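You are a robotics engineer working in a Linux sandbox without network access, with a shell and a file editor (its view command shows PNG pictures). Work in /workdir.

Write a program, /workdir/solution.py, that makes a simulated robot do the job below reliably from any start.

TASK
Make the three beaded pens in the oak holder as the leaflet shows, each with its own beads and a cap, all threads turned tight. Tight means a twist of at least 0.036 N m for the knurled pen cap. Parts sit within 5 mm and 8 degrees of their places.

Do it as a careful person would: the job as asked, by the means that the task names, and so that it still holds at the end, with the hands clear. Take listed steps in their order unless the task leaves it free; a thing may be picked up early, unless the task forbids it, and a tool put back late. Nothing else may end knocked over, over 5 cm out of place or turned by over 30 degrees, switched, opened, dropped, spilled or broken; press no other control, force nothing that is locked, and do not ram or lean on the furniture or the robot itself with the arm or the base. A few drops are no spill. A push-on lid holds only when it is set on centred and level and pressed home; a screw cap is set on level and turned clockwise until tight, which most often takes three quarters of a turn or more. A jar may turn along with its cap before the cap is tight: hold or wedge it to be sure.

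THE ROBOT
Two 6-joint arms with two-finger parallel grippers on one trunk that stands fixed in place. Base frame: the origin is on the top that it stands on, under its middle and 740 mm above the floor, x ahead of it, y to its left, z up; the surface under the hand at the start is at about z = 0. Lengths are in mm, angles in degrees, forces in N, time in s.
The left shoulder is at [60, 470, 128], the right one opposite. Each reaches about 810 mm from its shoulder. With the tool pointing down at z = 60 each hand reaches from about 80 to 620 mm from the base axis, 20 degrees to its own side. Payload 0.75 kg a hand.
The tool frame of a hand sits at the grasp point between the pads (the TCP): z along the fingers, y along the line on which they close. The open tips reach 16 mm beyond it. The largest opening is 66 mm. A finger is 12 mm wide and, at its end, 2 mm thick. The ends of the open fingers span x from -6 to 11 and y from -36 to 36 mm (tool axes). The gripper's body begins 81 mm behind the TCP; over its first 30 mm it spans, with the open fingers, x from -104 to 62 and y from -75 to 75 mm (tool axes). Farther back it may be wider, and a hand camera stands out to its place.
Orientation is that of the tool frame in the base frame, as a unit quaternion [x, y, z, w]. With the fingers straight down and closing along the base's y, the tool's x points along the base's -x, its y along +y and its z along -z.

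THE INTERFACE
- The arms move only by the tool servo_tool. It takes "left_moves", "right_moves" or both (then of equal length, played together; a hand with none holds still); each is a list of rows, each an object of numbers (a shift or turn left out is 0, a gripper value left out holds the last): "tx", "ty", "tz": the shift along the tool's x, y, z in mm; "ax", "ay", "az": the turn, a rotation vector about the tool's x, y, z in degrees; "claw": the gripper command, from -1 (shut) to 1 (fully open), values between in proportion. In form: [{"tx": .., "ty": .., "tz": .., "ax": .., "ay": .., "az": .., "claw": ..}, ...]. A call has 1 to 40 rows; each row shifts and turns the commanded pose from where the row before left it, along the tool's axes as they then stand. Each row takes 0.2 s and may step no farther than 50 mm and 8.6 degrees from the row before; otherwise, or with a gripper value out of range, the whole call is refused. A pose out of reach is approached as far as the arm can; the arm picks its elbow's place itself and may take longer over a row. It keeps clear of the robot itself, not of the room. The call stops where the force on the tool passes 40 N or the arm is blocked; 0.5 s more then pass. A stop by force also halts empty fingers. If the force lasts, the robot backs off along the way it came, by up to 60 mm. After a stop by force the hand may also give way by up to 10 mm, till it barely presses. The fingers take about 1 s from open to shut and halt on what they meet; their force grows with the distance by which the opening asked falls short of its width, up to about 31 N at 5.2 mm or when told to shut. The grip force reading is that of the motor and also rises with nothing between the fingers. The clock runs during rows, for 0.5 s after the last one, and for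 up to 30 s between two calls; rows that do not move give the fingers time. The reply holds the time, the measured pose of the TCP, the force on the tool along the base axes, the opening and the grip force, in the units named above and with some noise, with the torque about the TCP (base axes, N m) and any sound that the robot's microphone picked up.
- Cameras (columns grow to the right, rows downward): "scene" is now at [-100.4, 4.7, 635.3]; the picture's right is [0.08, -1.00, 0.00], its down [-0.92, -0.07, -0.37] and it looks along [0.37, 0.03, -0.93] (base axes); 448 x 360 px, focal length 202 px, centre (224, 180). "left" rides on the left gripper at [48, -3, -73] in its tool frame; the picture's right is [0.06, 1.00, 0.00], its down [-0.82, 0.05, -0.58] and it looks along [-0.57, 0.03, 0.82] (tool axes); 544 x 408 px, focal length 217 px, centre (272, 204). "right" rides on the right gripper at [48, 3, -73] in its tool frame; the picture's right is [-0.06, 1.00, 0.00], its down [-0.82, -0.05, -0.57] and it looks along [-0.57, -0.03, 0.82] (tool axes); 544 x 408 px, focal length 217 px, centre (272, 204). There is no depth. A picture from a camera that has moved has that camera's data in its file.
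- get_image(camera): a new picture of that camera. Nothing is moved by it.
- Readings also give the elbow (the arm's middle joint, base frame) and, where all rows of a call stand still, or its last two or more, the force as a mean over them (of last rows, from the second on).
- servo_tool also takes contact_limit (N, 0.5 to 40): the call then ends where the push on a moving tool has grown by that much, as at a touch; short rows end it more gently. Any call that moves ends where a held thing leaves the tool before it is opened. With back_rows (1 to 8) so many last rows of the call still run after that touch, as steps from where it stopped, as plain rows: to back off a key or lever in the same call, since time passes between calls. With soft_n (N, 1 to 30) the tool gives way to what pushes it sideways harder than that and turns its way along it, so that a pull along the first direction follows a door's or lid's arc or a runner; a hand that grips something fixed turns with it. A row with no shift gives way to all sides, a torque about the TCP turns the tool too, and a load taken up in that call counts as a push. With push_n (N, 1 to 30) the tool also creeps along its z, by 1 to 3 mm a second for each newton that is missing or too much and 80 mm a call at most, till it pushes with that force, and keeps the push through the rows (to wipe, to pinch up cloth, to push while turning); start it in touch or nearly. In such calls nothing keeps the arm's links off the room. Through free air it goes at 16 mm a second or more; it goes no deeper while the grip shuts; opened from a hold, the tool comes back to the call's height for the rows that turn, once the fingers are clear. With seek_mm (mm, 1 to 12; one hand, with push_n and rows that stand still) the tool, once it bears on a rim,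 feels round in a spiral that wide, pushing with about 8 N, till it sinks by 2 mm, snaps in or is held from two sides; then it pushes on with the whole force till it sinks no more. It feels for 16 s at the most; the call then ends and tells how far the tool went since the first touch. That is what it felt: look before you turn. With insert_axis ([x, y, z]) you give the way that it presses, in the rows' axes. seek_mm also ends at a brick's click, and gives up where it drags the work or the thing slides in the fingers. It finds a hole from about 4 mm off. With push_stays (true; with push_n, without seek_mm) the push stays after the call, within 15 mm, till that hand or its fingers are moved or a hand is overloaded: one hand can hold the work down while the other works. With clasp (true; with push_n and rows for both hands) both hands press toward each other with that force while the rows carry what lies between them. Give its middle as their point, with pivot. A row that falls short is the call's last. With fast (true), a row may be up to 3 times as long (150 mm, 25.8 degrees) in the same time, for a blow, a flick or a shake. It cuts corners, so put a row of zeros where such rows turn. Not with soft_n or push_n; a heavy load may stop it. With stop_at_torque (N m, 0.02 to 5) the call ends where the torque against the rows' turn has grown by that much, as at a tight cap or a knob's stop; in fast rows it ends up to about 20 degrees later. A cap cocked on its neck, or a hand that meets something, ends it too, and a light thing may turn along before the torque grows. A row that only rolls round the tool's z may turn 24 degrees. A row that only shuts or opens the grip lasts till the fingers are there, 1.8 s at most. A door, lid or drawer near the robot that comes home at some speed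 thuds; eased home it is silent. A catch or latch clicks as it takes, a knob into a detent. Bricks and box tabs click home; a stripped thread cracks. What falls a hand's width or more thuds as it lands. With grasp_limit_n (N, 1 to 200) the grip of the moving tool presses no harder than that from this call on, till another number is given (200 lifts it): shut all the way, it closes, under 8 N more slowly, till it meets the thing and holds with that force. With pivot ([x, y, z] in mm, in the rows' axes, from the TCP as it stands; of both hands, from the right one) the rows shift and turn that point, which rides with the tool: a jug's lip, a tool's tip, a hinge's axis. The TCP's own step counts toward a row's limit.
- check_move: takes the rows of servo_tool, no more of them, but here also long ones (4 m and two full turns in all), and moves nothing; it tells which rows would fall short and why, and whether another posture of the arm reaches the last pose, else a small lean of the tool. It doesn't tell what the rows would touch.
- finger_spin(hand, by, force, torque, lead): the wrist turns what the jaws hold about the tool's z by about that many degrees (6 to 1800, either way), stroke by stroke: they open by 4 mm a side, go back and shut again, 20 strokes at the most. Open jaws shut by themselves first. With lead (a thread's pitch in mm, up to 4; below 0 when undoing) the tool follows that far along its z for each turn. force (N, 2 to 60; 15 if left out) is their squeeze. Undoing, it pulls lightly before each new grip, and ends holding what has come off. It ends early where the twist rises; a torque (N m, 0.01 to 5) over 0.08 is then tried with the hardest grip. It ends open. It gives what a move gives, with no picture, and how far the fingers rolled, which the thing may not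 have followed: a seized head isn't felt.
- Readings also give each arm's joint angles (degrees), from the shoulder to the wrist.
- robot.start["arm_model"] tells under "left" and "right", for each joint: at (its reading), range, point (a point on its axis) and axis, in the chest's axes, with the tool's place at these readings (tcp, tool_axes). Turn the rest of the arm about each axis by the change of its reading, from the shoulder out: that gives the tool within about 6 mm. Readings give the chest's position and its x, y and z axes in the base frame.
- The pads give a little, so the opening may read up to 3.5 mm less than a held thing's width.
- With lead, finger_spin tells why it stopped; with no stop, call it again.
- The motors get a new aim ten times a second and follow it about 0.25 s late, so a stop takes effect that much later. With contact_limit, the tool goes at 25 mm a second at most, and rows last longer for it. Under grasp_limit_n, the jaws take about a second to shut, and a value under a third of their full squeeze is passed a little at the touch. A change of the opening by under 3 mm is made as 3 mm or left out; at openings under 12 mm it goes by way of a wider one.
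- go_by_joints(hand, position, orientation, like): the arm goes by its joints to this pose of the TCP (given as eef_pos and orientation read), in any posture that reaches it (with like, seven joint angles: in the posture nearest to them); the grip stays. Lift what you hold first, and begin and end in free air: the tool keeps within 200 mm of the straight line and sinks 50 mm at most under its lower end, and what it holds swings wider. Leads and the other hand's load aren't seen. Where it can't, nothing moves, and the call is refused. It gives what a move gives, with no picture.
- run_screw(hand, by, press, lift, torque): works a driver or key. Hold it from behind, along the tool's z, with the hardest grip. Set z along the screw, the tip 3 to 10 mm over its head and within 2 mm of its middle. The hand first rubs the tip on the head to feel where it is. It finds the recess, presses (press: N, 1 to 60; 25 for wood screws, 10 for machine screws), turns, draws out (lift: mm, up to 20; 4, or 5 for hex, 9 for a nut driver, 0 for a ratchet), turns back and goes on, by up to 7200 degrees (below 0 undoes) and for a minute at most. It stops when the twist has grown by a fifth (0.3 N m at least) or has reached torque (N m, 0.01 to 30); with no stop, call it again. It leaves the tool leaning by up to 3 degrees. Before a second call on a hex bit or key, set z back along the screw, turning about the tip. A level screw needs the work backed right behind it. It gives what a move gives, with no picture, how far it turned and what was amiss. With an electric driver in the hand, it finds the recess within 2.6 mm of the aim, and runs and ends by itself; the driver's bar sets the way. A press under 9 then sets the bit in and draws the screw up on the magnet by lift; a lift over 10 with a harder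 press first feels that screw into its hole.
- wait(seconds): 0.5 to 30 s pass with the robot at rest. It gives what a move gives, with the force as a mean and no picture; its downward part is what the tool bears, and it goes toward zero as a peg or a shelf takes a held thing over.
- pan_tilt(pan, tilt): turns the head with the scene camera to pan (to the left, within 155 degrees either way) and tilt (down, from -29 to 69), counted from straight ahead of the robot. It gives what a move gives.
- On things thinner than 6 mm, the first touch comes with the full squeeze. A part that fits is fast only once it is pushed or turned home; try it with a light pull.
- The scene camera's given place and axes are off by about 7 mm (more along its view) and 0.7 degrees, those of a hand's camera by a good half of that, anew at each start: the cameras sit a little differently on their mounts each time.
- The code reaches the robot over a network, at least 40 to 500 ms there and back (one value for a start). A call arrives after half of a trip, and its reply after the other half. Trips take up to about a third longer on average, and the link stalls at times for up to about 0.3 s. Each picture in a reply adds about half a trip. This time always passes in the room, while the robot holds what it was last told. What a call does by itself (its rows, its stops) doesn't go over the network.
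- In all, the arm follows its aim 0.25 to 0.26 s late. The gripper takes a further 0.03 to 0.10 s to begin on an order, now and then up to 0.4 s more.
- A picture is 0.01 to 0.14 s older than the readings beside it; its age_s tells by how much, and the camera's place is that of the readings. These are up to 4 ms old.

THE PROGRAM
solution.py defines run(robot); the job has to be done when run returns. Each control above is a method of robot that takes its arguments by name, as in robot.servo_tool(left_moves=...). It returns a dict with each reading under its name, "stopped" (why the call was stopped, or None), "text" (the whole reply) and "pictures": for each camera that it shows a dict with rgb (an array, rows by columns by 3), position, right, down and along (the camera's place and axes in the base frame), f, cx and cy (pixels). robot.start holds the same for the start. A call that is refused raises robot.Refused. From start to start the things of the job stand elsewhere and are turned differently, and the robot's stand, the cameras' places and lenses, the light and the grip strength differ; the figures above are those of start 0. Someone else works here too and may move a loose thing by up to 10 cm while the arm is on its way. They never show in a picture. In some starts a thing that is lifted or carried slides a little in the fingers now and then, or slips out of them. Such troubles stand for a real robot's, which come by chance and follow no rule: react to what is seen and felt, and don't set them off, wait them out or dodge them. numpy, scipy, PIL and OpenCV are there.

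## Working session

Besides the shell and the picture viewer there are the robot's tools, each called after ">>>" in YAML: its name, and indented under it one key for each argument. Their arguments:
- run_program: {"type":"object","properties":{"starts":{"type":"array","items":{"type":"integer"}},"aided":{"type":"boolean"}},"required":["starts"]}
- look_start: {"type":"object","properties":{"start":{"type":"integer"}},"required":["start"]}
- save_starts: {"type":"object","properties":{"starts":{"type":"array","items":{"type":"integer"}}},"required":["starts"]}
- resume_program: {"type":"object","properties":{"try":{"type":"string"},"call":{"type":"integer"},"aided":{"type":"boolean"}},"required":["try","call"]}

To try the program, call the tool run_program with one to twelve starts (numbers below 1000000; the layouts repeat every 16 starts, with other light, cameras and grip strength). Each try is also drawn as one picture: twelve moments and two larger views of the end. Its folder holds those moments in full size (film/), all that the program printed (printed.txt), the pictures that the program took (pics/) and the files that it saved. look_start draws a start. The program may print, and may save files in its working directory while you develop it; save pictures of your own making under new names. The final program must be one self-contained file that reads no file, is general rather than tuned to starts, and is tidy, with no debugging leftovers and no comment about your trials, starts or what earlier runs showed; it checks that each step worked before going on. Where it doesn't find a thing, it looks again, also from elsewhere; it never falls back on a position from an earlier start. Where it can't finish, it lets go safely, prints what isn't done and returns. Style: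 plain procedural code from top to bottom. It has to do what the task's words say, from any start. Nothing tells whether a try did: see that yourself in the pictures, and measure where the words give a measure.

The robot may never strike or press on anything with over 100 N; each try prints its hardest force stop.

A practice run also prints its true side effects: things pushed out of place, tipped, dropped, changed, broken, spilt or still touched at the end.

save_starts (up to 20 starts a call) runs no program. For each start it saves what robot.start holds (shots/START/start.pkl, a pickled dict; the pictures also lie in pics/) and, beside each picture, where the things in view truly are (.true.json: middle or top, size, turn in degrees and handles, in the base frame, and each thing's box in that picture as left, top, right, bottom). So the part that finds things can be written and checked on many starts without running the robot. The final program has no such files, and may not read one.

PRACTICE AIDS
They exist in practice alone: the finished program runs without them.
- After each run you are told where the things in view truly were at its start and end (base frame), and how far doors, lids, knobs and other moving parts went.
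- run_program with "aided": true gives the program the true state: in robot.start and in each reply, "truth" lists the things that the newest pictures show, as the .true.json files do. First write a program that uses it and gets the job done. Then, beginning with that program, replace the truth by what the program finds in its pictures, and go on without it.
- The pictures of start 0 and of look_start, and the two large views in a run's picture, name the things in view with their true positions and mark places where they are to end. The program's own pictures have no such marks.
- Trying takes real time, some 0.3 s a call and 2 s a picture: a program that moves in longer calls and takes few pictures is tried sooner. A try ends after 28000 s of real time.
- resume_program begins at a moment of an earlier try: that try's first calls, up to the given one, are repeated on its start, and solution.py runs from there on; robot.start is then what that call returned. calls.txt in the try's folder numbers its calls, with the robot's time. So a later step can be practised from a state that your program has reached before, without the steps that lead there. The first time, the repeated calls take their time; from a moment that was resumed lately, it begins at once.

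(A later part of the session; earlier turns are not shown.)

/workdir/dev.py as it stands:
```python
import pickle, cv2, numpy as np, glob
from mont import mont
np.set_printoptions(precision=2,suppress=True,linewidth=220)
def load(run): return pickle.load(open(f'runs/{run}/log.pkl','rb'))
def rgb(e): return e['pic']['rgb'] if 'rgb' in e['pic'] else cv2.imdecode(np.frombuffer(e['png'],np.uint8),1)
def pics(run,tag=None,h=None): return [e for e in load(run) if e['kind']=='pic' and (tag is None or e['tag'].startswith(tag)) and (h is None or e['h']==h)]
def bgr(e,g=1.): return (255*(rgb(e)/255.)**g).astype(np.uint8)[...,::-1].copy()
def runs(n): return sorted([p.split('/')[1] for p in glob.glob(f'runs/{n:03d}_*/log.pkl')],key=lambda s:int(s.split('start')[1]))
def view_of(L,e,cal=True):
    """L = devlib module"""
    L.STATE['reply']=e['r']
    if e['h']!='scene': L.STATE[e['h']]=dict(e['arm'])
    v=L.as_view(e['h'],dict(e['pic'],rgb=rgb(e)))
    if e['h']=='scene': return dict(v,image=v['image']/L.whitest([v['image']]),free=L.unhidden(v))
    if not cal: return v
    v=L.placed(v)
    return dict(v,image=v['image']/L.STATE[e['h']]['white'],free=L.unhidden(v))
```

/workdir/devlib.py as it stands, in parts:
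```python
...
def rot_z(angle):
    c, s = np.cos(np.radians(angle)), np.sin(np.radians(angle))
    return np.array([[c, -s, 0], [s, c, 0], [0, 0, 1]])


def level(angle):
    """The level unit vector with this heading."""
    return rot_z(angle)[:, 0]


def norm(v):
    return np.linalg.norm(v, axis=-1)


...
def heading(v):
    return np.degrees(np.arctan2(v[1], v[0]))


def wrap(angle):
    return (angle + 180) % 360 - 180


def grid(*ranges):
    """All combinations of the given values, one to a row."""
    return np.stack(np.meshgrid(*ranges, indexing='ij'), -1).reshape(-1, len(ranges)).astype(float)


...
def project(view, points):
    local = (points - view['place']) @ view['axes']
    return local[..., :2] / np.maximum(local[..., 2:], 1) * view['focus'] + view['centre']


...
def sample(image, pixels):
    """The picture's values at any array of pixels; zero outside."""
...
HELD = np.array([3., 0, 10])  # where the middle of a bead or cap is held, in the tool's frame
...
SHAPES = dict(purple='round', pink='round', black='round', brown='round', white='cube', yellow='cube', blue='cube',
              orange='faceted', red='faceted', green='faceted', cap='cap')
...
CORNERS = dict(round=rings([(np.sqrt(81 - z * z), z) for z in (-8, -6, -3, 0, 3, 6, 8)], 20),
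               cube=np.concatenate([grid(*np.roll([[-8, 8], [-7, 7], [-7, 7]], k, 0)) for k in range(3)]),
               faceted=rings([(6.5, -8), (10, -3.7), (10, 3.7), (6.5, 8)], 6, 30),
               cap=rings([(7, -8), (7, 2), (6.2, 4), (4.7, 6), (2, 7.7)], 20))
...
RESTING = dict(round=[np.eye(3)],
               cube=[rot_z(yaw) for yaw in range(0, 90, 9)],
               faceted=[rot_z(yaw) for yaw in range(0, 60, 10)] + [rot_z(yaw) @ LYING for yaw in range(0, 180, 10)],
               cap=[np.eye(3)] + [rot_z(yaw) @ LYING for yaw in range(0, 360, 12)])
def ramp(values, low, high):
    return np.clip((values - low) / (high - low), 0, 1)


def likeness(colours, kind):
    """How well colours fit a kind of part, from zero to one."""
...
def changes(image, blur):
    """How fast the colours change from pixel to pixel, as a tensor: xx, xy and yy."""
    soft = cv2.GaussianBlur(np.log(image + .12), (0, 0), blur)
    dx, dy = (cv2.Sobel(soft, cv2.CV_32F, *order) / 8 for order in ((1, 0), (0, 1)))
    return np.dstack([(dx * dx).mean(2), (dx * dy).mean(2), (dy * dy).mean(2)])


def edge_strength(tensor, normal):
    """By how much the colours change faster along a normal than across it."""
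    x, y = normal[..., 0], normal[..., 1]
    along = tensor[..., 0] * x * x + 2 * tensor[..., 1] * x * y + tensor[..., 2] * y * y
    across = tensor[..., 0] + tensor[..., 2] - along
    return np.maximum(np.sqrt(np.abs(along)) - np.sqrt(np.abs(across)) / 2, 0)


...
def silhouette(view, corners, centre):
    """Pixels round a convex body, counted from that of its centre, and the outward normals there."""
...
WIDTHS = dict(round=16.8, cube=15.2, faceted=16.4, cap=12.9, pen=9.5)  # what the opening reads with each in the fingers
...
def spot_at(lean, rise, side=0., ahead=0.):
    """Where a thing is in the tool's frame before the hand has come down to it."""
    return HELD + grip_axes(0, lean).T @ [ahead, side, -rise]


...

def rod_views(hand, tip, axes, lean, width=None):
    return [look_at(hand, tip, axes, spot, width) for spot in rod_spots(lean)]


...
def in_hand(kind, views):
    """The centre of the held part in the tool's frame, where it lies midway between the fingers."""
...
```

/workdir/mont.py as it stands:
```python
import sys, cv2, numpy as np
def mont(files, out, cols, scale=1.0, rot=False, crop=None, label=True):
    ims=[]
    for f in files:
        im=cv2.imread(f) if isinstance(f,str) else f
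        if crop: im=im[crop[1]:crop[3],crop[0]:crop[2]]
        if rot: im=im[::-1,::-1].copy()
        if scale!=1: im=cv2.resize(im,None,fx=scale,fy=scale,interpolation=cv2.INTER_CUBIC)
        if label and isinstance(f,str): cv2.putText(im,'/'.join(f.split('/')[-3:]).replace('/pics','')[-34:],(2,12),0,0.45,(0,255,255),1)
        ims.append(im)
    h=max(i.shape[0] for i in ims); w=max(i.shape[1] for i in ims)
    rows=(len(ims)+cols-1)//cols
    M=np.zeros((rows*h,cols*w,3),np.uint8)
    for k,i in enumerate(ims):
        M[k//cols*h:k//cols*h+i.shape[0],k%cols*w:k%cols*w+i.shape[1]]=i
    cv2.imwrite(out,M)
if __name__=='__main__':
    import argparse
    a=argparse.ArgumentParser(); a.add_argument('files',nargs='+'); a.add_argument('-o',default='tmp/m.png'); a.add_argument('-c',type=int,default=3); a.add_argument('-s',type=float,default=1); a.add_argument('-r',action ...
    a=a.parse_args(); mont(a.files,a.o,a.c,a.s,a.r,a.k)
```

```bash
cd /workdir && cat > t19.py <<'E'
import sys
from dev import *
import devlib as L
ims=[]
for run in runs(30)+runs(21)+runs(20):
    A=pics(run)
    for k,e in enumerate(A):
        if e['tag']=='hover cap' and (k==0 or A[k-1]['tag']!='hover cap'):
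            G=A[k-3:k+1]; V=[view_of(L,g) for g in G]
            place,axes=V[-1]['tool']; c=place+axes@L.spot_at(29,25)
            T=[t for g in G for t in g['truth'] if t['name'].endswith('cap')]
            t=min(T,key=lambda t:L.norm(np.array(t['centre'])-c))
            if t['centre'][2]>10: continue
            print(run,e['r']['time_s'],c,t['centre'],t['tilt'])
            for g,v in zip(G,V):
                ctr=L.project(v,c); x0,y0=(ctr-30).astype(int)
                im=cv2.resize(bgr(g,1)[y0:y0+60,x0:x0+60],None,fx=5,fy=5,interpolation=cv2.INTER_CUBIC)
                rim,_=L.silhouette(v,L.CORNERS['cap'],np.r_[c[:2],8])
                for p in L.project(v,np.r_[c[:2],8])+rim[::2]: cv2.circle(im,tuple(((p+.5-[x0,y0])*5).astype(int)),1,(0,255,0),-1)
                ims.append(im[::-1,::-1].copy())
mont(ims,'tmp/m.png',4)
E
python t19.py
```

```text
030_start0 974.5 [ 81.98 212.4    7.02] [81.0, 212.0, 8.0] 0
030_start1 909.7 [181.46 300.95   7.26] [177.0, 298.0, 7.0] 90
030_start1 1021.2 [180.58 298.87   8.88] [177.0, 298.0, 7.0] 90
030_start13 1636.5 [161.72 367.9    8.43] [169.0, 370.0, 8.0] 0
030_start15 1706.9 [210.32 248.66   5.02] [206.0, 250.0, 8.0] 0
```

View /workdir/tmp/m.png

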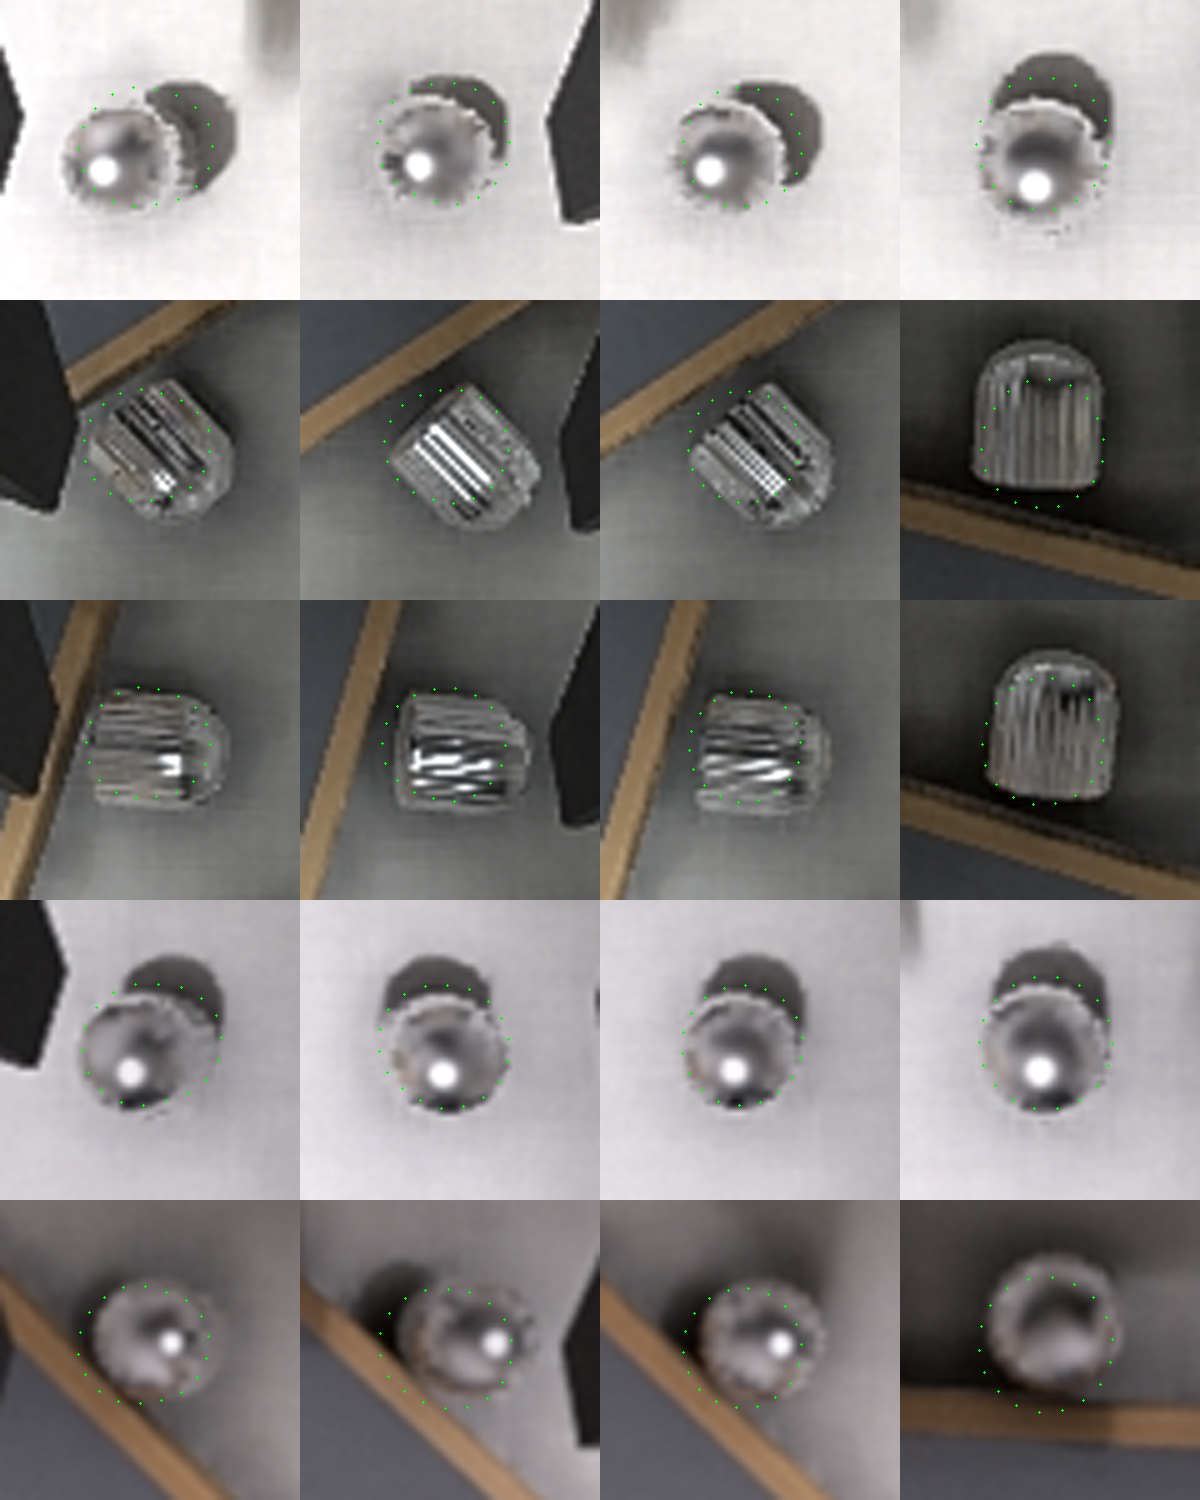

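```bash
cd /workdir
cat > t20.py <<'E'
import sys
from dev import *
import devlib as L
from collections import Counter
for run in runs(20)+runs(21)+runs(26):
    print(run,Counter(e['tag'] for e in pics(run) if 'cap' in e['tag']))
E
python t20.py
```

```text
020_start8 Counter({'side knurled pen cap': 9, 'top knurled pen cap': 3, 'near knurled pen cap': 3})
020_start12 Counter({'side knurled pen cap': 6, 'top knurled pen cap': 3, 'near knurled pen cap': 2})
021_start1 Counter({'top knurled pen cap': 6, 'near knurled pen cap': 3, 'side knurled pen cap': 3})
021_start3 Counter({'top knurled pen cap': 6, 'near knurled pen cap': 3, 'side knurled pen cap': 3})
021_start5 Counter({'top knurled pen cap': 6, 'near knurled pen cap': 3})
021_start6 Counter({'top knurled pen cap': 6, 'near knurled pen cap': 3, 'side knurled pen cap': 3})
021_start7 Counter({'top knurled pen cap': 6, 'near knurled pen cap': 3})
021_start13 Counter({'top knurled pen cap': 6, 'near knurled pen cap': 3})
021_start15 Counter({'top knurled pen cap': 6, 'near knurled pen cap': 3})
026_start0 Counter()
026_start13 Counter()
```

```bash
cd /workdir && cat > t20.py <<'E'
import sys, pickle
from dev import *
import devlib as L
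D=[]
for run in runs(30):
    A=pics(run); last=None
    H=[t for e in A if e['tag']=='cal' for t in e['truth'] if 'holder' in t['name']][-1]; h=[e['holder'] for e in A if e['holder'] is not None][0]
    mine=lambda p: np.r_[h[:2],0]+L.rot_z(L.wrap(h[2]-H['yaw']))@(np.array(p)-[*H['centre'][:2],0])
    k=0; seen=[]
    while k<len(A)-3:
        if all(e['tag']=='top cap' for e in A[k:k+3]):
            G=A[k:k+3]+([A[k+3]] if A[k+3]['tag']=='hover cap' else []); k+=3
            V=[view_of(L,g) for g in G]; place,axes=V[2]['tool']; lean=-np.degrees(np.arcsin(-axes[2,0])); c=place+axes@L.spot_at(lean,32)
            T=[t for g in G for t in g['truth'] if t['name'].endswith('cap')]
            if not T: continue
            t=min(T,key=lambda t:L.norm(mine(t['centre'])-c))
            if L.norm(mine(t['centre'])[:2]-c[:2])>12 or any(L.norm(c-s)<8 for s in seen): continue
            seen.append(c)
            D.append(dict(run=run,V=V,arm=G[0]['arm'],near=c,true=mine(t['centre']),tilt=t['tilt'],yaw=t['yaw']))
        else: k+=1
for run in runs(20)+runs(21):
    for e in pics(run,'near knurled'):
        v=view_of(L,e); T=[t for t in e['truth'] if t['name'].endswith('cap')]
        if not T: continue
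        place,axes=v['tool']; t=min(T,key=lambda t:L.norm(np.array(t['centre'])-place))
        if t['centre'][2]<10: D.append(dict(run=run,V=[v],arm=e['arm'],near=np.array(t['centre'],float),true=np.array(t['centre'],float),tilt=t['tilt'],yaw=t['yaw']))
for d in D: print(d['run'],len(d['V']),d['near'],d['true'],d['tilt'])
pickle.dump(D,open('tmp/caps.pkl','wb'))
E
python t20.py
```

```text
030_start0 4 [ 83.06 213.55  12.47] [ 79.94 213.22   8.  ] 0
030_start0 4 [233.58 392.19  12.62] [227.49 398.79  16.  ] 0
030_start0 4 [221.97 331.85  12.68] [222.29 330.8   16.  ] 0
030_start1 4 [179.22 298.71  11.97] [180.53 301.82   7.  ] 90
030_start1 4 [256.48 223.93  15.74] [256.3  228.58  16.  ] 0
030_start3 4 [201.11 214.13  12.7 ] [201.98 215.13  16.  ] 0
030_start3 3 [121.56 336.24  12.74] [123.88 342.07   7.  ] 90
030_start3 4 [199.67 326.5   14.73] [202.89 327.13  16.  ] 0
030_start13 4 [240.94 288.75  11.71] [240.67 289.07  16.  ] 0
030_start13 4 [161.2  361.17  14.24] [159.73 368.11   8.  ] 0
030_start13 4 [209.23 202.71  13.11] [211.7  202.72  16.  ] 0
030_start15 4 [234.17 371.74  12.1 ] [228.91 372.79  16.  ] 0
030_start15 4 [262.74 419.63  12.16] [258.27 420.57  16.  ] 0
030_start15 4 [211.44 247.96  12.72] [204.97 247.96   8.  ] 0
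020_start8 1 [192. 461.   8.] [192. 461.   8.] 0
020_start8 1 [141. 352.   8.] [141. 352.   8.] 0
021_start1 1 [177. 298.   7.] [177. 298.   7.] 90
021_start1 1 [157. 323.   8.] [157. 323.   8.] 0
021_start3 1 [121. 339.   7.] [121. 339.   7.] 90
021_start3 1 [121. 339.   7.] [121. 339.   7.] 90
021_start3 1 [121. 339.   7.] [121. 339.   7.] 90
021_start5 1 [207. 269.   8.] [207. 269.   8.] 0
021_start6 1 [177. 304.   7.] [177. 304.   7.] 90
021_start6 1 [211. 348.   8.] [211. 348.   8.] 0
021_start13 1 [169. 370.   8.] [169. 370.   8.] 0
021_start15 1 [206. 250.   8.] [206. 250.   8.] 0
```

```bash
cd /workdir && cat > t21.py <<'E'
import sys, pickle
from dev import *
import devlib as L
from devlib import *
D=pickle.load(open('tmp/caps.pkl','rb'))
W=float(sys.argv[1]); R=float(sys.argv[2])
def unshaded(view):
    value=view['image'].max(2)
    around=cv2.medianBlur((value*170).clip(0,255).astype(np.uint8),61)/170.
    return ramp(value/(around+.01),.5,.75).astype(np.float32)
def fit_part(views, kind, near, span, heights, turns=None):
    layers = [np.dstack([changes(view['image'], .9), view['free']]) for view in views]
    likes = [likeness(view['image'], kind) for view in views]
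    lits=[unshaded(v) for v in views]
    corners = CORNERS[SHAPES[kind]]
    def best_of(centres, turns):
        fits = []
        for axes in turns:
            clear, colour, shown, lit = np.zeros((4, len(centres)))
            for view, layer, like, l in zip(views, layers, likes, lits):
                rim, normals = silhouette(view, corners @ axes.T, centres.mean(0))
                middles = project(view, centres)[:, None]
                values = sample(layer, middles + rim)
                inner=sample(l, middles + R * rim)
                clear += (np.sqrt(edge_strength(values, normals).clip(0, .16) / .1) * values[..., 3]*(1-W+W*inner)).sum(1)
                shown += values[..., 3].sum(1)
                colour += sample(like, middles + .7 * rim[::2]).mean(1) / len(views)
            clear /= np.maximum(shown, 20 * len(views))
            k = np.argmax(clear + colour)
            fits.append(dict(kind=kind, centre=centres[k], axes=axes, clear=clear[k], colour=colour[k]))
        return max(fits, key=lambda fit: fit['clear'] + fit['colour'])
    steps = np.arange(-span, span + .1, 1)
    part = best_of(grid(near[0] + steps, near[1] + steps, heights), turns or RESTING[SHAPES[kind]])
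    for step in (.5, .2, .1):
        steps = np.arange(-2, 3) * step
        part = best_of(part['centre'] + grid(steps, steps, 2 * steps if len(heights) > 1 else [0]), [rot_z(6 * yaw) @ part['axes'] for yaw in steps])
    return part
ims=[]
for d in D:
    V=d['V']; z=16 if d['true'][2]>12 else 8
    p=fit_part(V[:3],'cap',d['near'],8,[z]); 
    q=fit_part(V[-1:],'cap',p['centre'],3,[z],[p['axes']])
    print(d['run'],p['centre']-d['true'],round(p['clear'],2),round(p['colour'],2),p['axes'][:,2],d['tilt'],'hover',q['centre']-p['centre'],round(q['clear'],2))
    for v,f in ([(V[0],p),(V[-1],q)] if len(V)>1 else [(V[0],p)]):
        ctr=project(v,f['centre']); x0,y0=(ctr-24).astype(int)
        im=cv2.resize((v['image'][y0:y0+48,x0:x0+48,::-1].clip(0,1.2)/1.2)**.8*255,None,fx=4,fy=4,interpolation=cv2.INTER_CUBIC).clip(0,255).astype(np.uint8)
        rim,_=silhouette(v,CORNERS['cap']@f['axes'].T,f['centre'])
        for s in ctr+rim[::2]: cv2.circle(im,tuple(((s+.5-[x0,y0])*4).astype(int)),1,(0,255,0),-1)
        ims.append(im[::-1,::-1].copy())
mont(ims,'tmp/m.png',8)
E
python t21.py 0 .8 | cut -c1-130; cp tmp/m.png tmp/m1.png; python t21.py 1 .8 | cut -c1-130
```

```text
030_start0 [ 2.21 -1.67  0.  ] 0.76 1.0 [0. 0. 1.] 0 hover [ 0.6 -2.2  0. ] 0.93
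030_start0 [ 1.19 -0.3   0.  ] 0.75 0.99 [0. 0. 1.] 0 hover [0.3 0.3 0. ] 0.92
030_start0 [0.78 0.54 0.  ] 0.73 0.99 [0. 0. 1.] 0 hover [ 0.1 -0.1  0. ] 0.94
030_start1 [-3.02 -2.2   1.  ] 0.9 0.98 [-0.99 -0.14  0.  ] 90 hover [-0.2  0.4  0. ] 1.26
030_start1 [-2.52 -1.75  0.  ] 0.91 0.99 [0. 0. 1.] 0 hover [ 0.  -0.8  0. ] 1.06
030_start3 [-2.06 -2.3   0.  ] 1.05 0.99 [0. 0. 1.] 0 hover [-0.2  0.1  0. ] 1.26
030_start3 [-7.32 -6.02  1.  ] 0.67 0.99 [-1.   -0.03  0.  ] 90 hover [2.2 0.1 0. ] 0.77
030_start3 [-4.12 -1.23  0.  ] 0.75 1.0 [0. 0. 1.] 0 hover [ 0.7 -0.3  0. ] 0.86
030_start13 [0.97 1.19 0.  ] 0.99 0.99 [0. 0. 1.] 0 hover [ 0.  -0.4  0. ] 1.2
030_start13 [1.57 0.47 0.  ] 0.89 1.0 [0. 0. 1.] 0 hover [ 2.  -3.1  0. ] 0.93
030_start13 [-0.07  0.69  0.  ] 1.04 1.0 [0. 0. 1.] 0 hover [ 0.4 -0.2  0. ] 1.1
030_start15 [3.96 1.56 0.  ] 0.85 1.0 [0. 0. 1.] 0 hover [0.1 0.3 0. ] 0.93
030_start15 [4.77 2.06 0.  ] 0.82 1.0 [0. 0. 1.] 0 hover [-0.1  0.1  0. ] 1.02
030_start15 [3.07 1.4  0.  ] 0.77 0.99 [0. 0. 1.] 0 hover [-0.4  0.   0. ] 1.09
020_start8 [ 2.6 -6.3  0. ] 0.77 1.0 [ 0.3  -0.95  0.  ] 0 hover [0.  0.1 0. ] 0.77
020_start8 [1.4 0.  0. ] 0.84 1.0 [0. 0. 1.] 0 hover [0. 0. 0.] 0.84
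021_start1 [0.7 2.3 1. ] 1.22 0.98 [-1.   -0.09  0.  ] 90 hover [0. 0. 0.] 1.22
021_start1 [0.3 1.1 0. ] 0.99 0.97 [0. 0. 1.] 0 hover [0. 0. 0.] 0.99
021_start3 [-0.1  0.1  1. ] 0.79 1.0 [0.87 0.49 0.  ] 90 hover [-0.1 -0.2  0. ] 0.79
021_start3 [-0.6 -1.4  1. ] 0.83 1.0 [0.97 0.25 0.  ] 90 hover [0. 0. 0.] 0.83
021_start3 [-0.6 -0.4  1. ] 0.79 1.0 [0.95 0.31 0.  ] 90 hover [ 0. -1.  0.] 0.8
021_start5 [-3.3 -0.4  0. ] 1.24 1.0 [0. 0. 1.] 0 hover [ 0.  -0.1  0. ] 1.24
021_start6 [-2.4 -2.2  1. ] 0.98 1.0 [0.98 0.19 0.  ] 90 hover [0. 0. 0.] 0.98
021_start6 [-3.1 -2.   0. ] 0.8 1.0 [0. 0. 1.] 0 hover [0. 0. 0.] 0.8
021_start13 [-5.9 -4.3  0. ] 0.93 1.0 [0. 0. 1.] 0 hover [0. 0. 0.] 0.93
021_start15 [1.  0.7 0. ] 0.78 1.0 [0. 0. 1.] 0 hover [0. 0. 0.] 0.78
030_start0 [0.61 1.53 0.  ] 0.52 1.0 [0. 0. 1.] 0 hover [ 0.2 -1.1  0. ] 0.65
030_start0 [0.89 0.3  0.  ] 0.56 0.99 [0. 0. 1.] 0 hover [ 0.8 -0.4  0. ] 0.75
030_start0 [0.98 0.74 0.  ] 0.71 0.98 [0. 0. 1.] 0 hover [-0.1 -0.3  0. ] 0.92
030_start1 [-3.02 -2.1   1.  ] 0.87 0.98 [-0.99 -0.14  0.  ] 90 hover [-0.2  0.2  0. ] 1.26
030_start1 [-2.52 -1.55  0.  ] 0.89 0.99 [0. 0. 1.] 0 hover [ 0.1 -0.9  0. ] 1.05
030_start3 [-2.16 -2.2   0.  ] 1.03 0.99 [0. 0. 1.] 0 hover [-0.1  0.   0. ] 1.26
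030_start3 [-3.52 -2.72  1.  ] 0.62 1.0 [1.   0.08 0.  ] 90 hover [-0.1 -0.1  0. ] 0.64
030_start3 [-4.12 -1.23  0.  ] 0.74 1.0 [0. 0. 1.] 0 hover [ 0.8 -0.3  0. ] 0.85
030_start13 [0.97 1.19 0.  ] 0.98 0.99 [0. 0. 1.] 0 hover [ 0.  -0.4  0. ] 1.2
030_start13 [1.47 0.17 0.  ] 0.54 1.0 [0. 0. 1.] 0 hover [0.4 0.  0. ] 0.58
030_start13 [-0.07  0.69  0.  ] 1.04 1.0 [0. 0. 1.] 0 hover [ 0.4 -0.2  0. ] 1.1
030_start15 [3.96 1.56 0.  ] 0.78 1.0 [0. 0. 1.] 0 hover [-0.1  0.3  0. ] 0.92
030_start15 [4.57 2.16 0.  ] 0.79 1.0 [0. 0. 1.] 0 hover [0.1 0.  0. ] 1.01
030_start15 [2.97 1.6  0.  ] 0.74 1.0 [0. 0. 1.] 0 hover [-0.3 -0.2  0. ] 1.09
020_start8 [-0.5  0.6  0. ] 0.52 0.99 [0. 0. 1.] 0 hover [0. 0. 0.] 0.52
020_start8 [ 1.7 -0.3  0. ] 0.63 1.0 [0. 0. 1.] 0 hover [0. 0. 0.] 0.63
021_start1 [0.7 2.3 1. ] 1.22 0.98 [-1.   -0.09  0.  ] 90 hover [0. 0. 0.] 1.22
021_start1 [0.2 1.2 0. ] 0.89 0.96 [0. 0. 1.] 0 hover [0. 0. 0.] 0.89
021_start3 [-0.3  0.6  1. ] 0.78 1.0 [0.99 0.16 0.  ] 90 hover [0. 0. 0.] 0.78
021_start3 [-0.4 -1.2  1. ] 0.8 1.0 [0.97 0.23 0.  ] 90 hover [-0.2 -0.1  0. ] 0.8
021_start3 [-0.4 -0.8  1. ] 0.77 1.0 [0.96 0.27 0.  ] 90 hover [-0.4  0.5  0. ] 0.78
021_start5 [-3.3 -0.4  0. ] 1.24 1.0 [0. 0. 1.] 0 hover [ 0.  -0.1  0. ] 1.24
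021_start6 [-2.4 -2.3  1. ] 0.97 1.0 [0.98 0.18 0.  ] 90 hover [0. 0. 0.] 0.97
021_start6 [-3.1 -2.   0. ] 0.59 1.0 [0. 0. 1.] 0 hover [0. 0. 0.] 0.58
021_start13 [-6.9 -1.3  0. ] 0.61 1.0 [0. 0. 1.] 0 hover [0. 0. 0.] 0.61
021_start15 [1.1 0.9 0. ] 0.76 1.0 [0. 0. 1.] 0 hover [0. 0. 0.] 0.76
```

View /workdir/tmp/m.png

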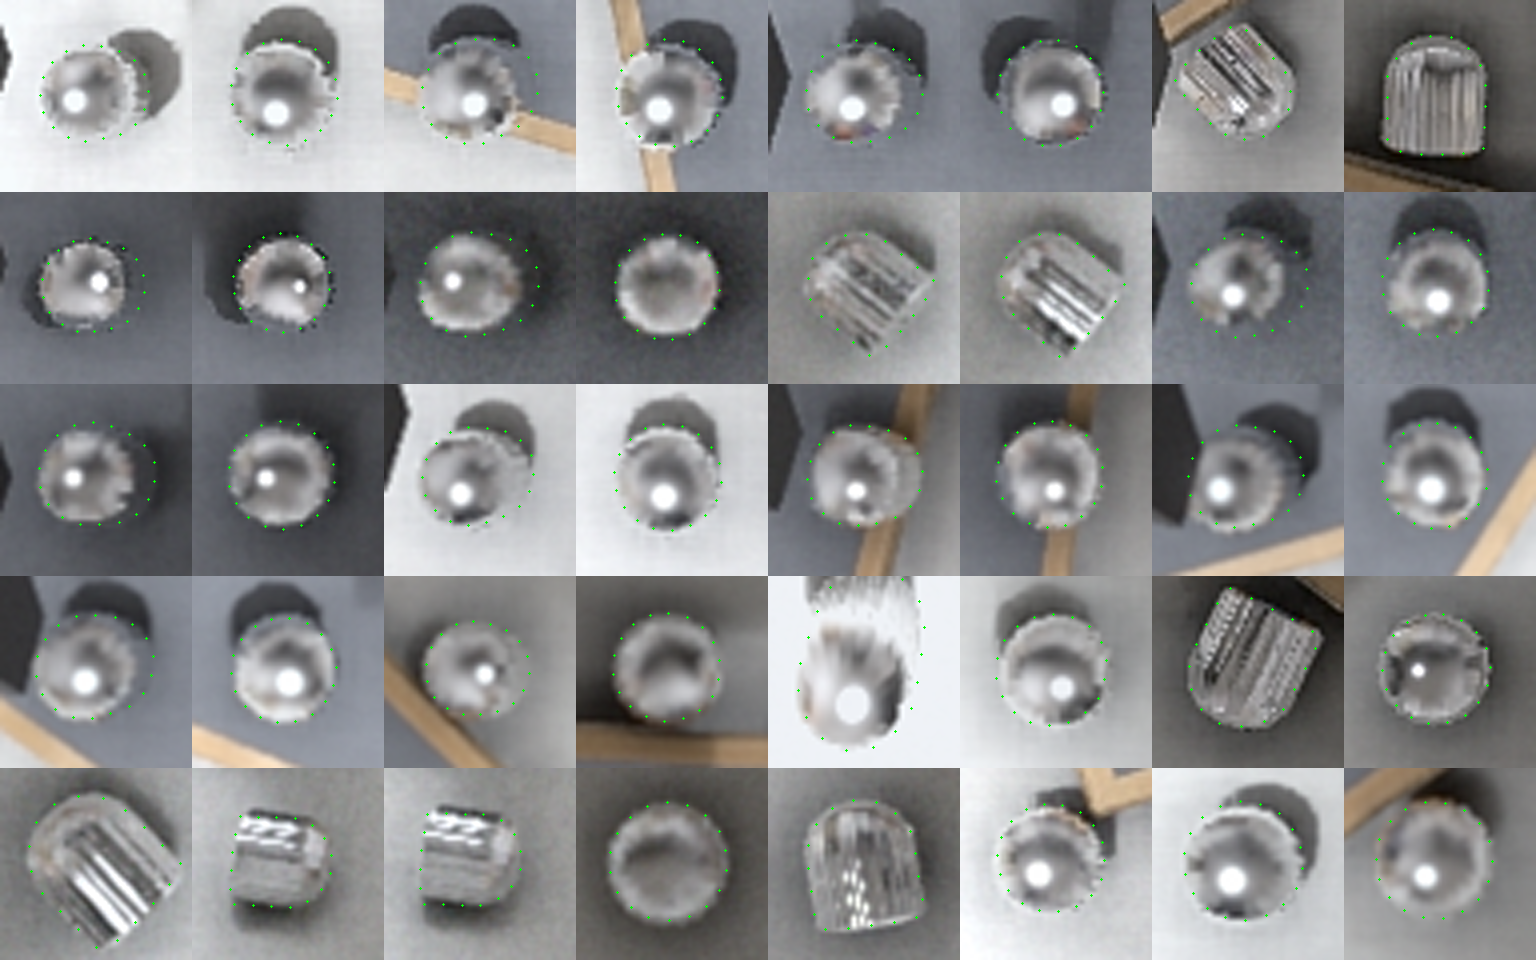

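```bash
cd /workdir && cat ed.py && cat > t22.py <<'E'
import sys
from dev import *
import devlib as L
from devlib import *
def in_hand2(kind, views):
    axes = views[0]['tool'][1]
    corners = CORNERS[SHAPES[kind]] @ rot_z(heading(axes[:, 1])).T @ axes
    xs=np.arange(-7, 7.1, .1)
    centres = HELD + xs[:, None] * (level(heading(axes[:, 0])) @ axes)
    scores = 0
    for view in map(in_tool, views):
        rim, normals = silhouette(view, corners, HELD)
        middles, like = project(view, centres)[:, None], likeness(view['image'], kind)
        values = sample(np.dstack([changes(view['image'], .9), view['free']]), middles + rim)
        inside, outside = (sample(like, middles + scale * rim) for scale in (.8, 1.2))
        scores = scores + ((np.sqrt(edge_strength(values, normals).clip(0, .16) / .1) + inside - outside) * values[..., 3]).sum(1) / np.maximum(values[..., 3].sum(1), 20)
    k=scores.argmax(); far=np.abs(xs-xs[k])>2
    return xs[k], scores[k]/3, xs[far][scores[far].argmax()], scores[far].max()/3
L.out=lambda *a:0
for run in runs(30):
    P=[e for e in pics(run) if e['tag'].startswith('rod') and 'rod_views' in ' '.join(e['by']) or e['tag'].startswith('rod') ]
    res=[]
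    for k in range(0,len(P)-2,3):
        G=P[k:k+3]
        if len({e['tag'] for e in G})>1: continue
        kind=G[0]['tag'].split()[-1]; V=[view_of(L,e) for e in G]
        if abs(V[0]['opening']-WIDTHS[SHAPES[kind]])>1.5: continue
        x,s,x2,s2=in_hand2(kind,V); axes=V[0]['tool'][1]
        old=(axes@(L.in_hand(kind,V)-HELD))@level(heading(axes[:,0]))
        res.append(f"{kind[:3]} {x:.1f}({old:.1f}) {s:.2f}/{s2:.2f}")
    print(run,' | '.join(res))
E
python t22.py
```

```text
def sub(f,a,b,n=1):
    f='src/'+f+'.py'; s=open(f).read(); assert a in s,(f,a); open(f,'w').write(s.replace(a,b,n))
def cut(f,a,b,new):
    f='src/'+f+'.py'; s=open(f).read(); i=s.index(a); j=s.index(b,i+1) if b else len(s); open(f,'w').write(s[:i]+new+s[j:])
030_start0 pur 0.2(0.2) 2.16/0.99 | yel -0.6(-0.5) 1.53/0.42 | gre -1.1(-0.9) 1.73/0.80 | whi 0.6(0.9) 1.23/0.79 | red -0.5(-0.4) 1.85/0.94 | pin 0.3(0.3) 2.03/0.89 | ora 0.3(0.6) 1.49/1.06 | bla -0.4(-0.2) 2.04/0.63 | blu -0.4(-0.4) 1.56/0.60 | cap 5.1(5.0) 1.36/0.88 | cap 5.2(-5.4) 1.28/0.90 | cap 1.5(-8.0) 1.02/0.95 | cap 0.4(0.8) 0.97/0.85 | cap 0.3(2.1) 1.53/0.95 | cap 6.4(2.8) 1.07/1.05 | cap 2.6(2.8) 1.11/1.05 | cap 6.1(2.0) 1.17/1.07 | cap 2.4(2.8) 1.13/1.06 | cap 6.0(2.8) 1.12/1.10 | cap 2.4(2.9) 1.08/1.08 | cap 2.4(2.7) 1.08/1.08 | cap 2.4(2.5) 1.09/1.08 | cap 5.9(2.8) 1.07/1.07 | cap -0.8(1.1) 1.02/0.85 | cap -0.9(1.2) 1.01/0.84 | cap -0.8(0.9) 1.04/0.87 | cap -1.3(1.2) 0.99/0.88 | cap -1.4(0.5) 1.02/0.91 | cap -1.4(0.2) 1.03/0.90 | cap -1.3(0.7) 1.00/1.00 | cap -1.6(0.3) 1.03/0.89 | cap -1.7(0.1) 0.99/0.81 | cap 3.7(0.4) 0.99/0.99 | cap -2.0(-1.1) 0.98/0.96 | cap -2.2(-1.1) 0.99/0.96 | cap -0.0(0.0) 1.03/0.91 | cap -0.1(0.6) 1.03/0.88 | cap -0.1(-0.3) 1.01/0.94 | cap -0.1(1.6) 1.04/0.86 | cap -0.3(1.3) 1.02/0.87 | cap -0.4(-0.2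) 1.07/0.83 | cap -0.5(0.4) 1.02/0.88 | cap -0.5(1.1) 1.00/0.93 | cap -0.5(1.5) 1.03/0.85 | cap -0.5(0.8) 1.00/0.93 | cap -0.5(1.3) 1.04/0.82 | cap -0.6(-0.3) 0.97/0.80 | cap -0.0(1.8) 0.96/0.89 | cap -0.4(1.3) 0.97/0.93 | cap -0.4(-0.1) 1.02/0.86 | cap -0.4(1.5) 0.98/0.83 | cap -0.5(1.3) 0.99/0.94 | cap -0.5(1.7) 1.08/0.85 | cap -0.5(1.4) 1.02/0.90 | cap -0.5(1.2) 1.03/0.92 | cap -0.5(1.5) 1.02/0.87 | cap -0.5(1.1) 0.95/0.79 | cap -0.8(1.2) 0.93/0.81 | cap -0.5(1.3) 0.98/0.92 | cap 0.6(0.7) 0.98/0.86 | cap 1.0(0.4) 0.98/0.93 | cap 0.2(0.1) 0.94/0.84 | cap -0.2(-0.2) 1.05/0.94 | cap -0.0(0.0) 0.99/0.90 | cap -0.3(2.2) 1.01/0.91 | cap -0.1(0.3) 1.05/0.89 | cap -0.1(2.1) 1.00/0.96 | cap -0.3(1.9) 1.01/0.93 | cap -0.3(0.2) 1.03/0.91 | cap -0.1(0.3) 0.98/0.94 | cap -0.2(1.8) 1.00/0.94
030_start1 pur 0.1(0.2) 2.14/1.10 | yel -0.1(0.3) 1.63/1.02 | gre 0.5(0.5) 1.70/0.70 | whi -0.1(-0.3) 1.01/0.36 | red -0.6(-0.7) 1.86/0.86 | pin -0.2(-0.4) 1.98/0.78 | ora -0.6(-0.5) 1.46/0.88 | ora -0.7(-0.5) 1.56/0.82 | bla 0.1(0.0) 2.17/0.60 | blu -0.7(-0.6) 1.68/0.70 | cap 0.2(0.1) 1.04/0.92 | cap 6.0(1.4) 1.01/1.00
030_start3 pur 0.4(0.4) 2.06/0.92 | yel -1.1(-1.0) 1.55/0.52 | gre -0.7(-0.4) 1.77/0.74 | whi 0.7(0.6) 1.24/0.42 | red -1.7(-1.8) 1.77/0.86 | pin -0.1(0.0) 2.00/0.87 | ora -0.1(0.1) 1.35/0.87 | bla -0.2(-0.1) 2.00/0.59 | blu 0.2(-0.3) 1.69/0.58 | cap 1.3(1.0) 1.11/0.97 | cap 1.2(0.6) 1.07/0.97 | cap 1.3(1.0) 1.34/1.01 | cap 0.3(0.3) 1.22/1.07 | cap 0.6(4.2) 1.29/1.21 | cap 7.0(6.6) 1.51/1.19 | cap 7.0(6.5) 1.48/1.17 | cap 7.0(3.0) 1.46/1.18 | cap 7.0(2.5) 1.43/1.17 | cap 7.0(2.4) 1.40/1.20 | cap 7.0(6.4) 1.50/1.16 | cap 7.0(6.3) 1.47/1.19 | cap 7.0(6.5) 1.54/1.20 | cap 7.0(2.0) 1.48/1.19
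030_start4 pur 0.6(0.6) 2.11/0.91 | yel -0.3(-0.1) 1.43/0.51 | gre -0.6(-0.6) 1.92/0.96 | whi 0.7(-0.2) 1.27/0.42 | red -0.1(-0.0) 1.76/0.70 | pin 0.8(0.8) 2.09/0.89 | ora -0.7(-0.5) 1.55/0.96 | bla 0.9(1.0) 2.09/0.89
030_start13 pur -1.2(-1.6) 2.14/0.90 | yel 1.8(1.5) 1.79/0.82 | gre 0.4(0.4) 1.72/0.85 | whi -0.0(-0.1) 1.05/0.53 | red -1.7(-1.6) 1.86/1.27 | pin -0.2(-0.2) 2.16/0.93 | ora -0.9(-0.8) 1.85/1.22 | bla -0.9(-0.5) 2.10/1.23 | blu 1.0(0.6) 1.64/0.69 | cap -1.0(-0.7) 0.98/0.97 | cap -0.4(-0.5) 0.95/0.93 | cap 4.8(4.7) 1.60/0.91 | cap 4.7(-6.8) 1.54/0.97 | cap 4.8(-6.3) 1.54/0.99 | cap 5.1(5.2) 1.44/0.85 | cap -0.6(-0.6) 1.33/1.04 | cap -0.5(-0.7) 1.40/1.02
030_start15 pur -0.4(-0.6) 2.16/0.84 | yel -1.6(-1.3) 1.69/0.60 | gre 0.4(0.5) 1.86/0.78 | whi 0.2(-0.0) 1.08/0.51 | red -0.9(-0.9) 1.89/0.70 | pin 0.7(0.7) 1.97/1.02 | ora -0.9(-1.0) 1.85/0.76 | bla 0.6(0.5) 1.98/0.79 | blu 0.6(0.6) 1.93/0.79 | cap -0.7(-1.1) 0.96/0.93 | cap -0.7(-0.9) 0.95/0.89 | cap -0.8(1.7) 1.06/1.00 | cap -0.9(2.1) 1.06/0.94 | cap 0.6(0.3) 1.19/0.83 | cap 0.6(0.6) 1.24/0.80
```

```bash
cd /workdir && cat > t22.py <<'E'
import sys
from dev import *
import devlib as L
from devlib import *
def in_hand2(kind, views):
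    axes = views[0]['tool'][1]
    corners = CORNERS[SHAPES[kind]] @ rot_z(heading(axes[:, 1])).T @ axes
    xs=np.arange(-7, 7.1, .1)
    centres = HELD + xs[:, None] * (level(heading(axes[:, 0])) @ axes)
    scores = 0
    for view in map(in_tool, views):
        rim, normals = silhouette(view, corners, HELD)
        middles, like = project(view, centres)[:, None], likeness(view['image'], kind)
        if kind=='cap': like=2*ramp(np.ptp(view['image'],axis=2)/(view['image'].max(2)+.2),.3,.15)
        values = sample(np.dstack([changes(view['image'], .9), view['free']]), middles + rim)
        inside, outside = (sample(like, middles + scale * rim) for scale in (.8, 1.2))
        scores = scores + ((np.sqrt(edge_strength(values, normals).clip(0, .16) / .1) + inside - outside) * values[..., 3]).sum(1) / np.maximum(values[..., 3].sum(1), 20)
    k=scores.argmax(); far=np.abs(xs-xs[k])>2.5
    return xs[k], scores[k]/3, xs[far][scores[far].argmax()], scores[far].max()/3
L.out=lambda *a:0
for run in runs(30):
    P=[e for e in pics(run) if e['tag'].startswith('rod') and e['tag'].endswith('cap')]
    res=[]
    for k in range(0,min(len(P)-2,24 if run[-2:] in('13','15') else 12),3):
        G=P[k:k+3]
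        kind=G[0]['tag'].split()[-1]; V=[view_of(L,e) for e in G]
        if abs(V[0]['opening']-WIDTHS[SHAPES[kind]])>1.5: continue
        x,s,x2,s2=in_hand2(kind,V); axes=V[0]['tool'][1]
        res.append(f"{x:.1f} {s:.2f}/{s2:.2f}@{x2:.0f}")
    print(run,' | '.join(res))
E
python t22.py
```

```text
030_start0 5.3 2.04/0.56@-6 | 5.4 1.95/0.56@-6 | 1.5 1.60/0.58@7 | 1.5 1.42/0.56@7
030_start1 0.4 1.56/0.63@6 | 0.3 1.50/0.70@6
030_start3 1.4 1.74/0.61@6 | 1.3 1.67/0.61@6 | 1.4 2.10/0.56@6 | 1.1 1.94/0.65@7
030_start4 
030_start13 -0.4 1.49/0.61@5 | -0.4 1.47/0.60@5 | 4.8 2.53/0.60@-7 | 4.8 2.42/0.61@-7 | 4.9 2.39/0.63@-7 | 5.2 2.12/0.86@3 | -0.6 2.04/0.64@5 | -0.5 2.14/0.64@5
030_start15 -0.5 1.39/0.61@6 | -0.5 1.36/0.57@6 | -0.2 1.52/0.65@5 | -0.7 1.51/0.67@2 | 1.3 1.67/0.55@7 | 0.6 1.77/0.52@7
```

```bash
cd /workdir && for s in 0 1 3 13 15; do echo == $s; grep -E " (stroke|plan) " runs/030_start$s/out.txt | awk '{ if ($2=="plan") printf "\n%s %s lean %s n %s: ", $3, $4, $5, $8; else printf "%s:%s ", $3, $(NF-1) }'; echo; done; grep " stroke " runs/030_start13/out.txt | sed -n '1,16p' | cut -c1-260
```

```text
== 0

== 1

right lean lean 8.0 n 11: 100:0.13 200:0.14 300:0.12 400:0.12 500:0.13 600:0.09 700:0.11 800:0.12 900:0.14 1000:0.1 1100:0.15 1200:0.17 1300:0.32 1400:0.28 
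== 3

left lean lean 0.0 n 11: 100:0.13 200:0.14 300:0.08 400:0.08 500:0.11 600:0.08 700:0.09 800:0.09 900:0.09 1000:0.14 1100:0.24 1200:0.24 1300:0.28 1400:0.25 
== 13

left lean lean 8.0 n 11: 100:0.17 200:0.15 300:0.14 400:0.11 500:0.16 600:0.15 700:0.13 800:0.12 900:0.11 1000:0.11 1100:0.22 1200:0.28 1300:0.18 1400:0.28 
left lean lean 0.0 n 11: 100:0.15 200:0.11 300:0.1 400:0.15 500:0.13 600:0.16 700:0.17 800:0.16 900:0.14 1000:0.18 1100:0.21 1200:0.25 1300:0.23 1400:0.26 
left lean lean -15.0 n 10: 90:0.18 180:0.19 270:0.17 360:0.18 450:0.19 540:0.19 630:0.16 720:0.22 810:0.17 900:0.15 990:0.15 1080:0.2 1170:0.26 1260:0.18 1350:0.24 
== 15

left lean lean 0.0 n 11: 100:0.15 200:0.15 300:0.13 400:0.11 500:0.13 600:0.14 700:0.13 800:0.14 900:0.18 1000:0.07 1100:0.22 1200:0.28 1300:0.28 1400:0.26 
left lean lean -8.0 n 11: 100:0.17 200:0.12 300:0.16 400:0.12 500:0.11 600:0.13 700:0.13 800:0.11 900:0.15 1000:0.18 1100:0.18 1200:0.28 1300:0.3 1400:0.35 
left lean lean -29.0 n 6: 50:0.12 100:0.16 150:0.15 200:0.14 250:0.16 300:0.11 350:0.15 400:0.13 450:0.16 500:0.16 550:0.12 600:0.17 650:0.15 700:0.14 750:0.12 800:0.13 850:0.17 900:0.14 950:0.15 1000:0.18 1050:0.17 1100:0.19 1150:0.28 1200:0.28 1250:0.28 
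1321.4 stroke 100 spot [ 2.3  -1.2   9.68] [3.42 0.78 9.9 ] 13.0 9.7 [([336.0, 96.0, 74.0], 49.0, 1), ([337.0, 97.0, 148.0], -7.0, 1), ([384.0, 61.0, 23.0], -36.0, 0)] 0.17 0.02
1344.6 stroke 200 spot [ 1.76  1.08 13.3 ] [ 2.81  0.41 13.37] 12.9 9.7 [([336.0, 96.0, 74.0], 48.0, 2), ([339.0, 95.0, 148.0], -107.0, 2), ([384.0, 61.0, 23.0], -36.0, 0)] 0.15 0.06
1363.7 stroke 300 spot [ 1.1   0.66 11.66] [ 2.2   0.43 12.07] 12.7 9.7 [([336.0, 96.0, 75.0], 48.0, 2), ([338.0, 95.0, 149.0], 153.0, 2), ([384.0, 61.0, 23.0], -36.0, 0)] 0.14 0.05
1384.8 stroke 400 spot [1.62 0.15 8.65] [2.84 0.29 8.75] 13.0 9.7 [([336.0, 96.0, 75.0], 48.0, 2), ([338.0, 96.0, 149.0], 53.0, 1), ([384.0, 61.0, 23.0], -36.0, 0)] 0.11 0.1
1403.8 stroke 500 spot [2.67 0.44 9.52] [3.82 0.68 9.71] 13.0 9.7 [([336.0, 96.0, 76.0], 48.0, 1), ([338.0, 96.0, 149.0], -47.0, 1), ([384.0, 61.0, 23.0], -36.0, 0)] 0.16 0.12
1425.1 stroke 600 spot [1.27 0.31 9.3 ] [3.06 0.6  9.54] 13.0 9.7 [([336.0, 96.0, 76.0], 48.0, 1), ([338.0, 95.0, 149.0], -146.0, 1), ([384.0, 61.0, 23.0], -36.0, 0)] 0.15 0.07
1444.0 stroke 700 spot [1.99 0.03 9.78] [3.86 0.76 9.62] 12.9 9.7 [([336.0, 96.0, 77.0], 48.0, 1), ([338.0, 96.0, 150.0], 113.0, 1), ([384.0, 61.0, 23.0], -36.0, 0)] 0.13 0.05
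1465.2 stroke 800 spot [ 0.91  0.22 12.1 ] [ 2.41  0.36 12.16] 12.7 9.7 [([336.0, 96.0, 77.0], 47.0, 1), ([338.0, 96.0, 150.0], 13.0, 1), ([384.0, 61.0, 23.0], -36.0, 0)] 0.12 0.09
1488.3 stroke 900 spot [ 1.79 -0.42  8.62] [3.28 0.52 8.62] 13.0 9.7 [([336.0, 97.0, 77.0], 47.0, 1), ([338.0, 96.0, 149.0], -87.0, 1), ([384.0, 61.0, 23.0], -36.0, 0)] 0.11 0.0
1509.7 stroke 1000 spot [2.24 0.48 9.87] [4.57 0.5  9.66] 13.0 9.7 [([337.0, 96.0, 78.0], 47.0, 2), ([338.0, 95.0, 150.0], 174.0, 2), ([384.0, 61.0, 23.0], -36.0, 0)] 0.11 0.04
1534.8 stroke 1100 spot [1.91 0.98 9.79] [ 3.55  0.16 10.17] 13.0 9.7 [([337.0, 96.0, 77.0], 47.0, 2), ([339.0, 95.0, 149.0], 74.0, 2), ([384.0, 61.0, 23.0], -36.0, 0)] 0.22 -0.07
1555.9 stroke 1200 spot [1.96 1.04 8.91] [4.77 0.13 9.25] 13.0 9.7 [([337.0, 96.0, 77.0], 46.0, 2), ([339.0, 95.0, 149.0], -26.0, 2), ([384.0, 61.0, 23.0], -36.0, 0)] 0.28 -0.09
1577.0 stroke 1300 spot [ 1.18 -0.44  9.28] [4.45 0.61 9.47] 13.0 9.7 [([336.0, 97.0, 78.0], 40.0, 1), ([337.0, 96.0, 150.0], -106.0, 1), ([384.0, 61.0, 23.0], -37.0, 0)] 0.18 -0.09
1600.1 stroke 1400 spot [ 1.1  0.6 10.9] [ 4.99  0.11 11.45] 13.0 9.7 [([337.0, 96.0, 77.0], -5.0, 2), ([338.0, 95.0, 149.0], -161.0, 2), ([384.0, 61.0, 23.0], -37.0, 0)] 0.28 -0.05
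1822.0 stroke 100 spot [ 1.43  1.4  13.14] [ 0.95 -1.2  13.08] 13.0 9.7 [([383.0, 60.0, 77.0], -132.0, 1), ([383.0, 60.0, 151.0], -145.0, 0), ([383.0, 61.0, 23.0], -36.0, 0)] 0.15 -0.07
1843.2 stroke 200 spot [ 1.66  0.09 10.96] [ 1.5  -0.95 11.68] 13.0 9.7 [([384.0, 60.0, 77.0], -132.0, 1), ([384.0, 58.0, 152.0], 115.0, 1), ([383.0, 61.0, 23.0], -36.0, 0)] 0.11 0.11
```

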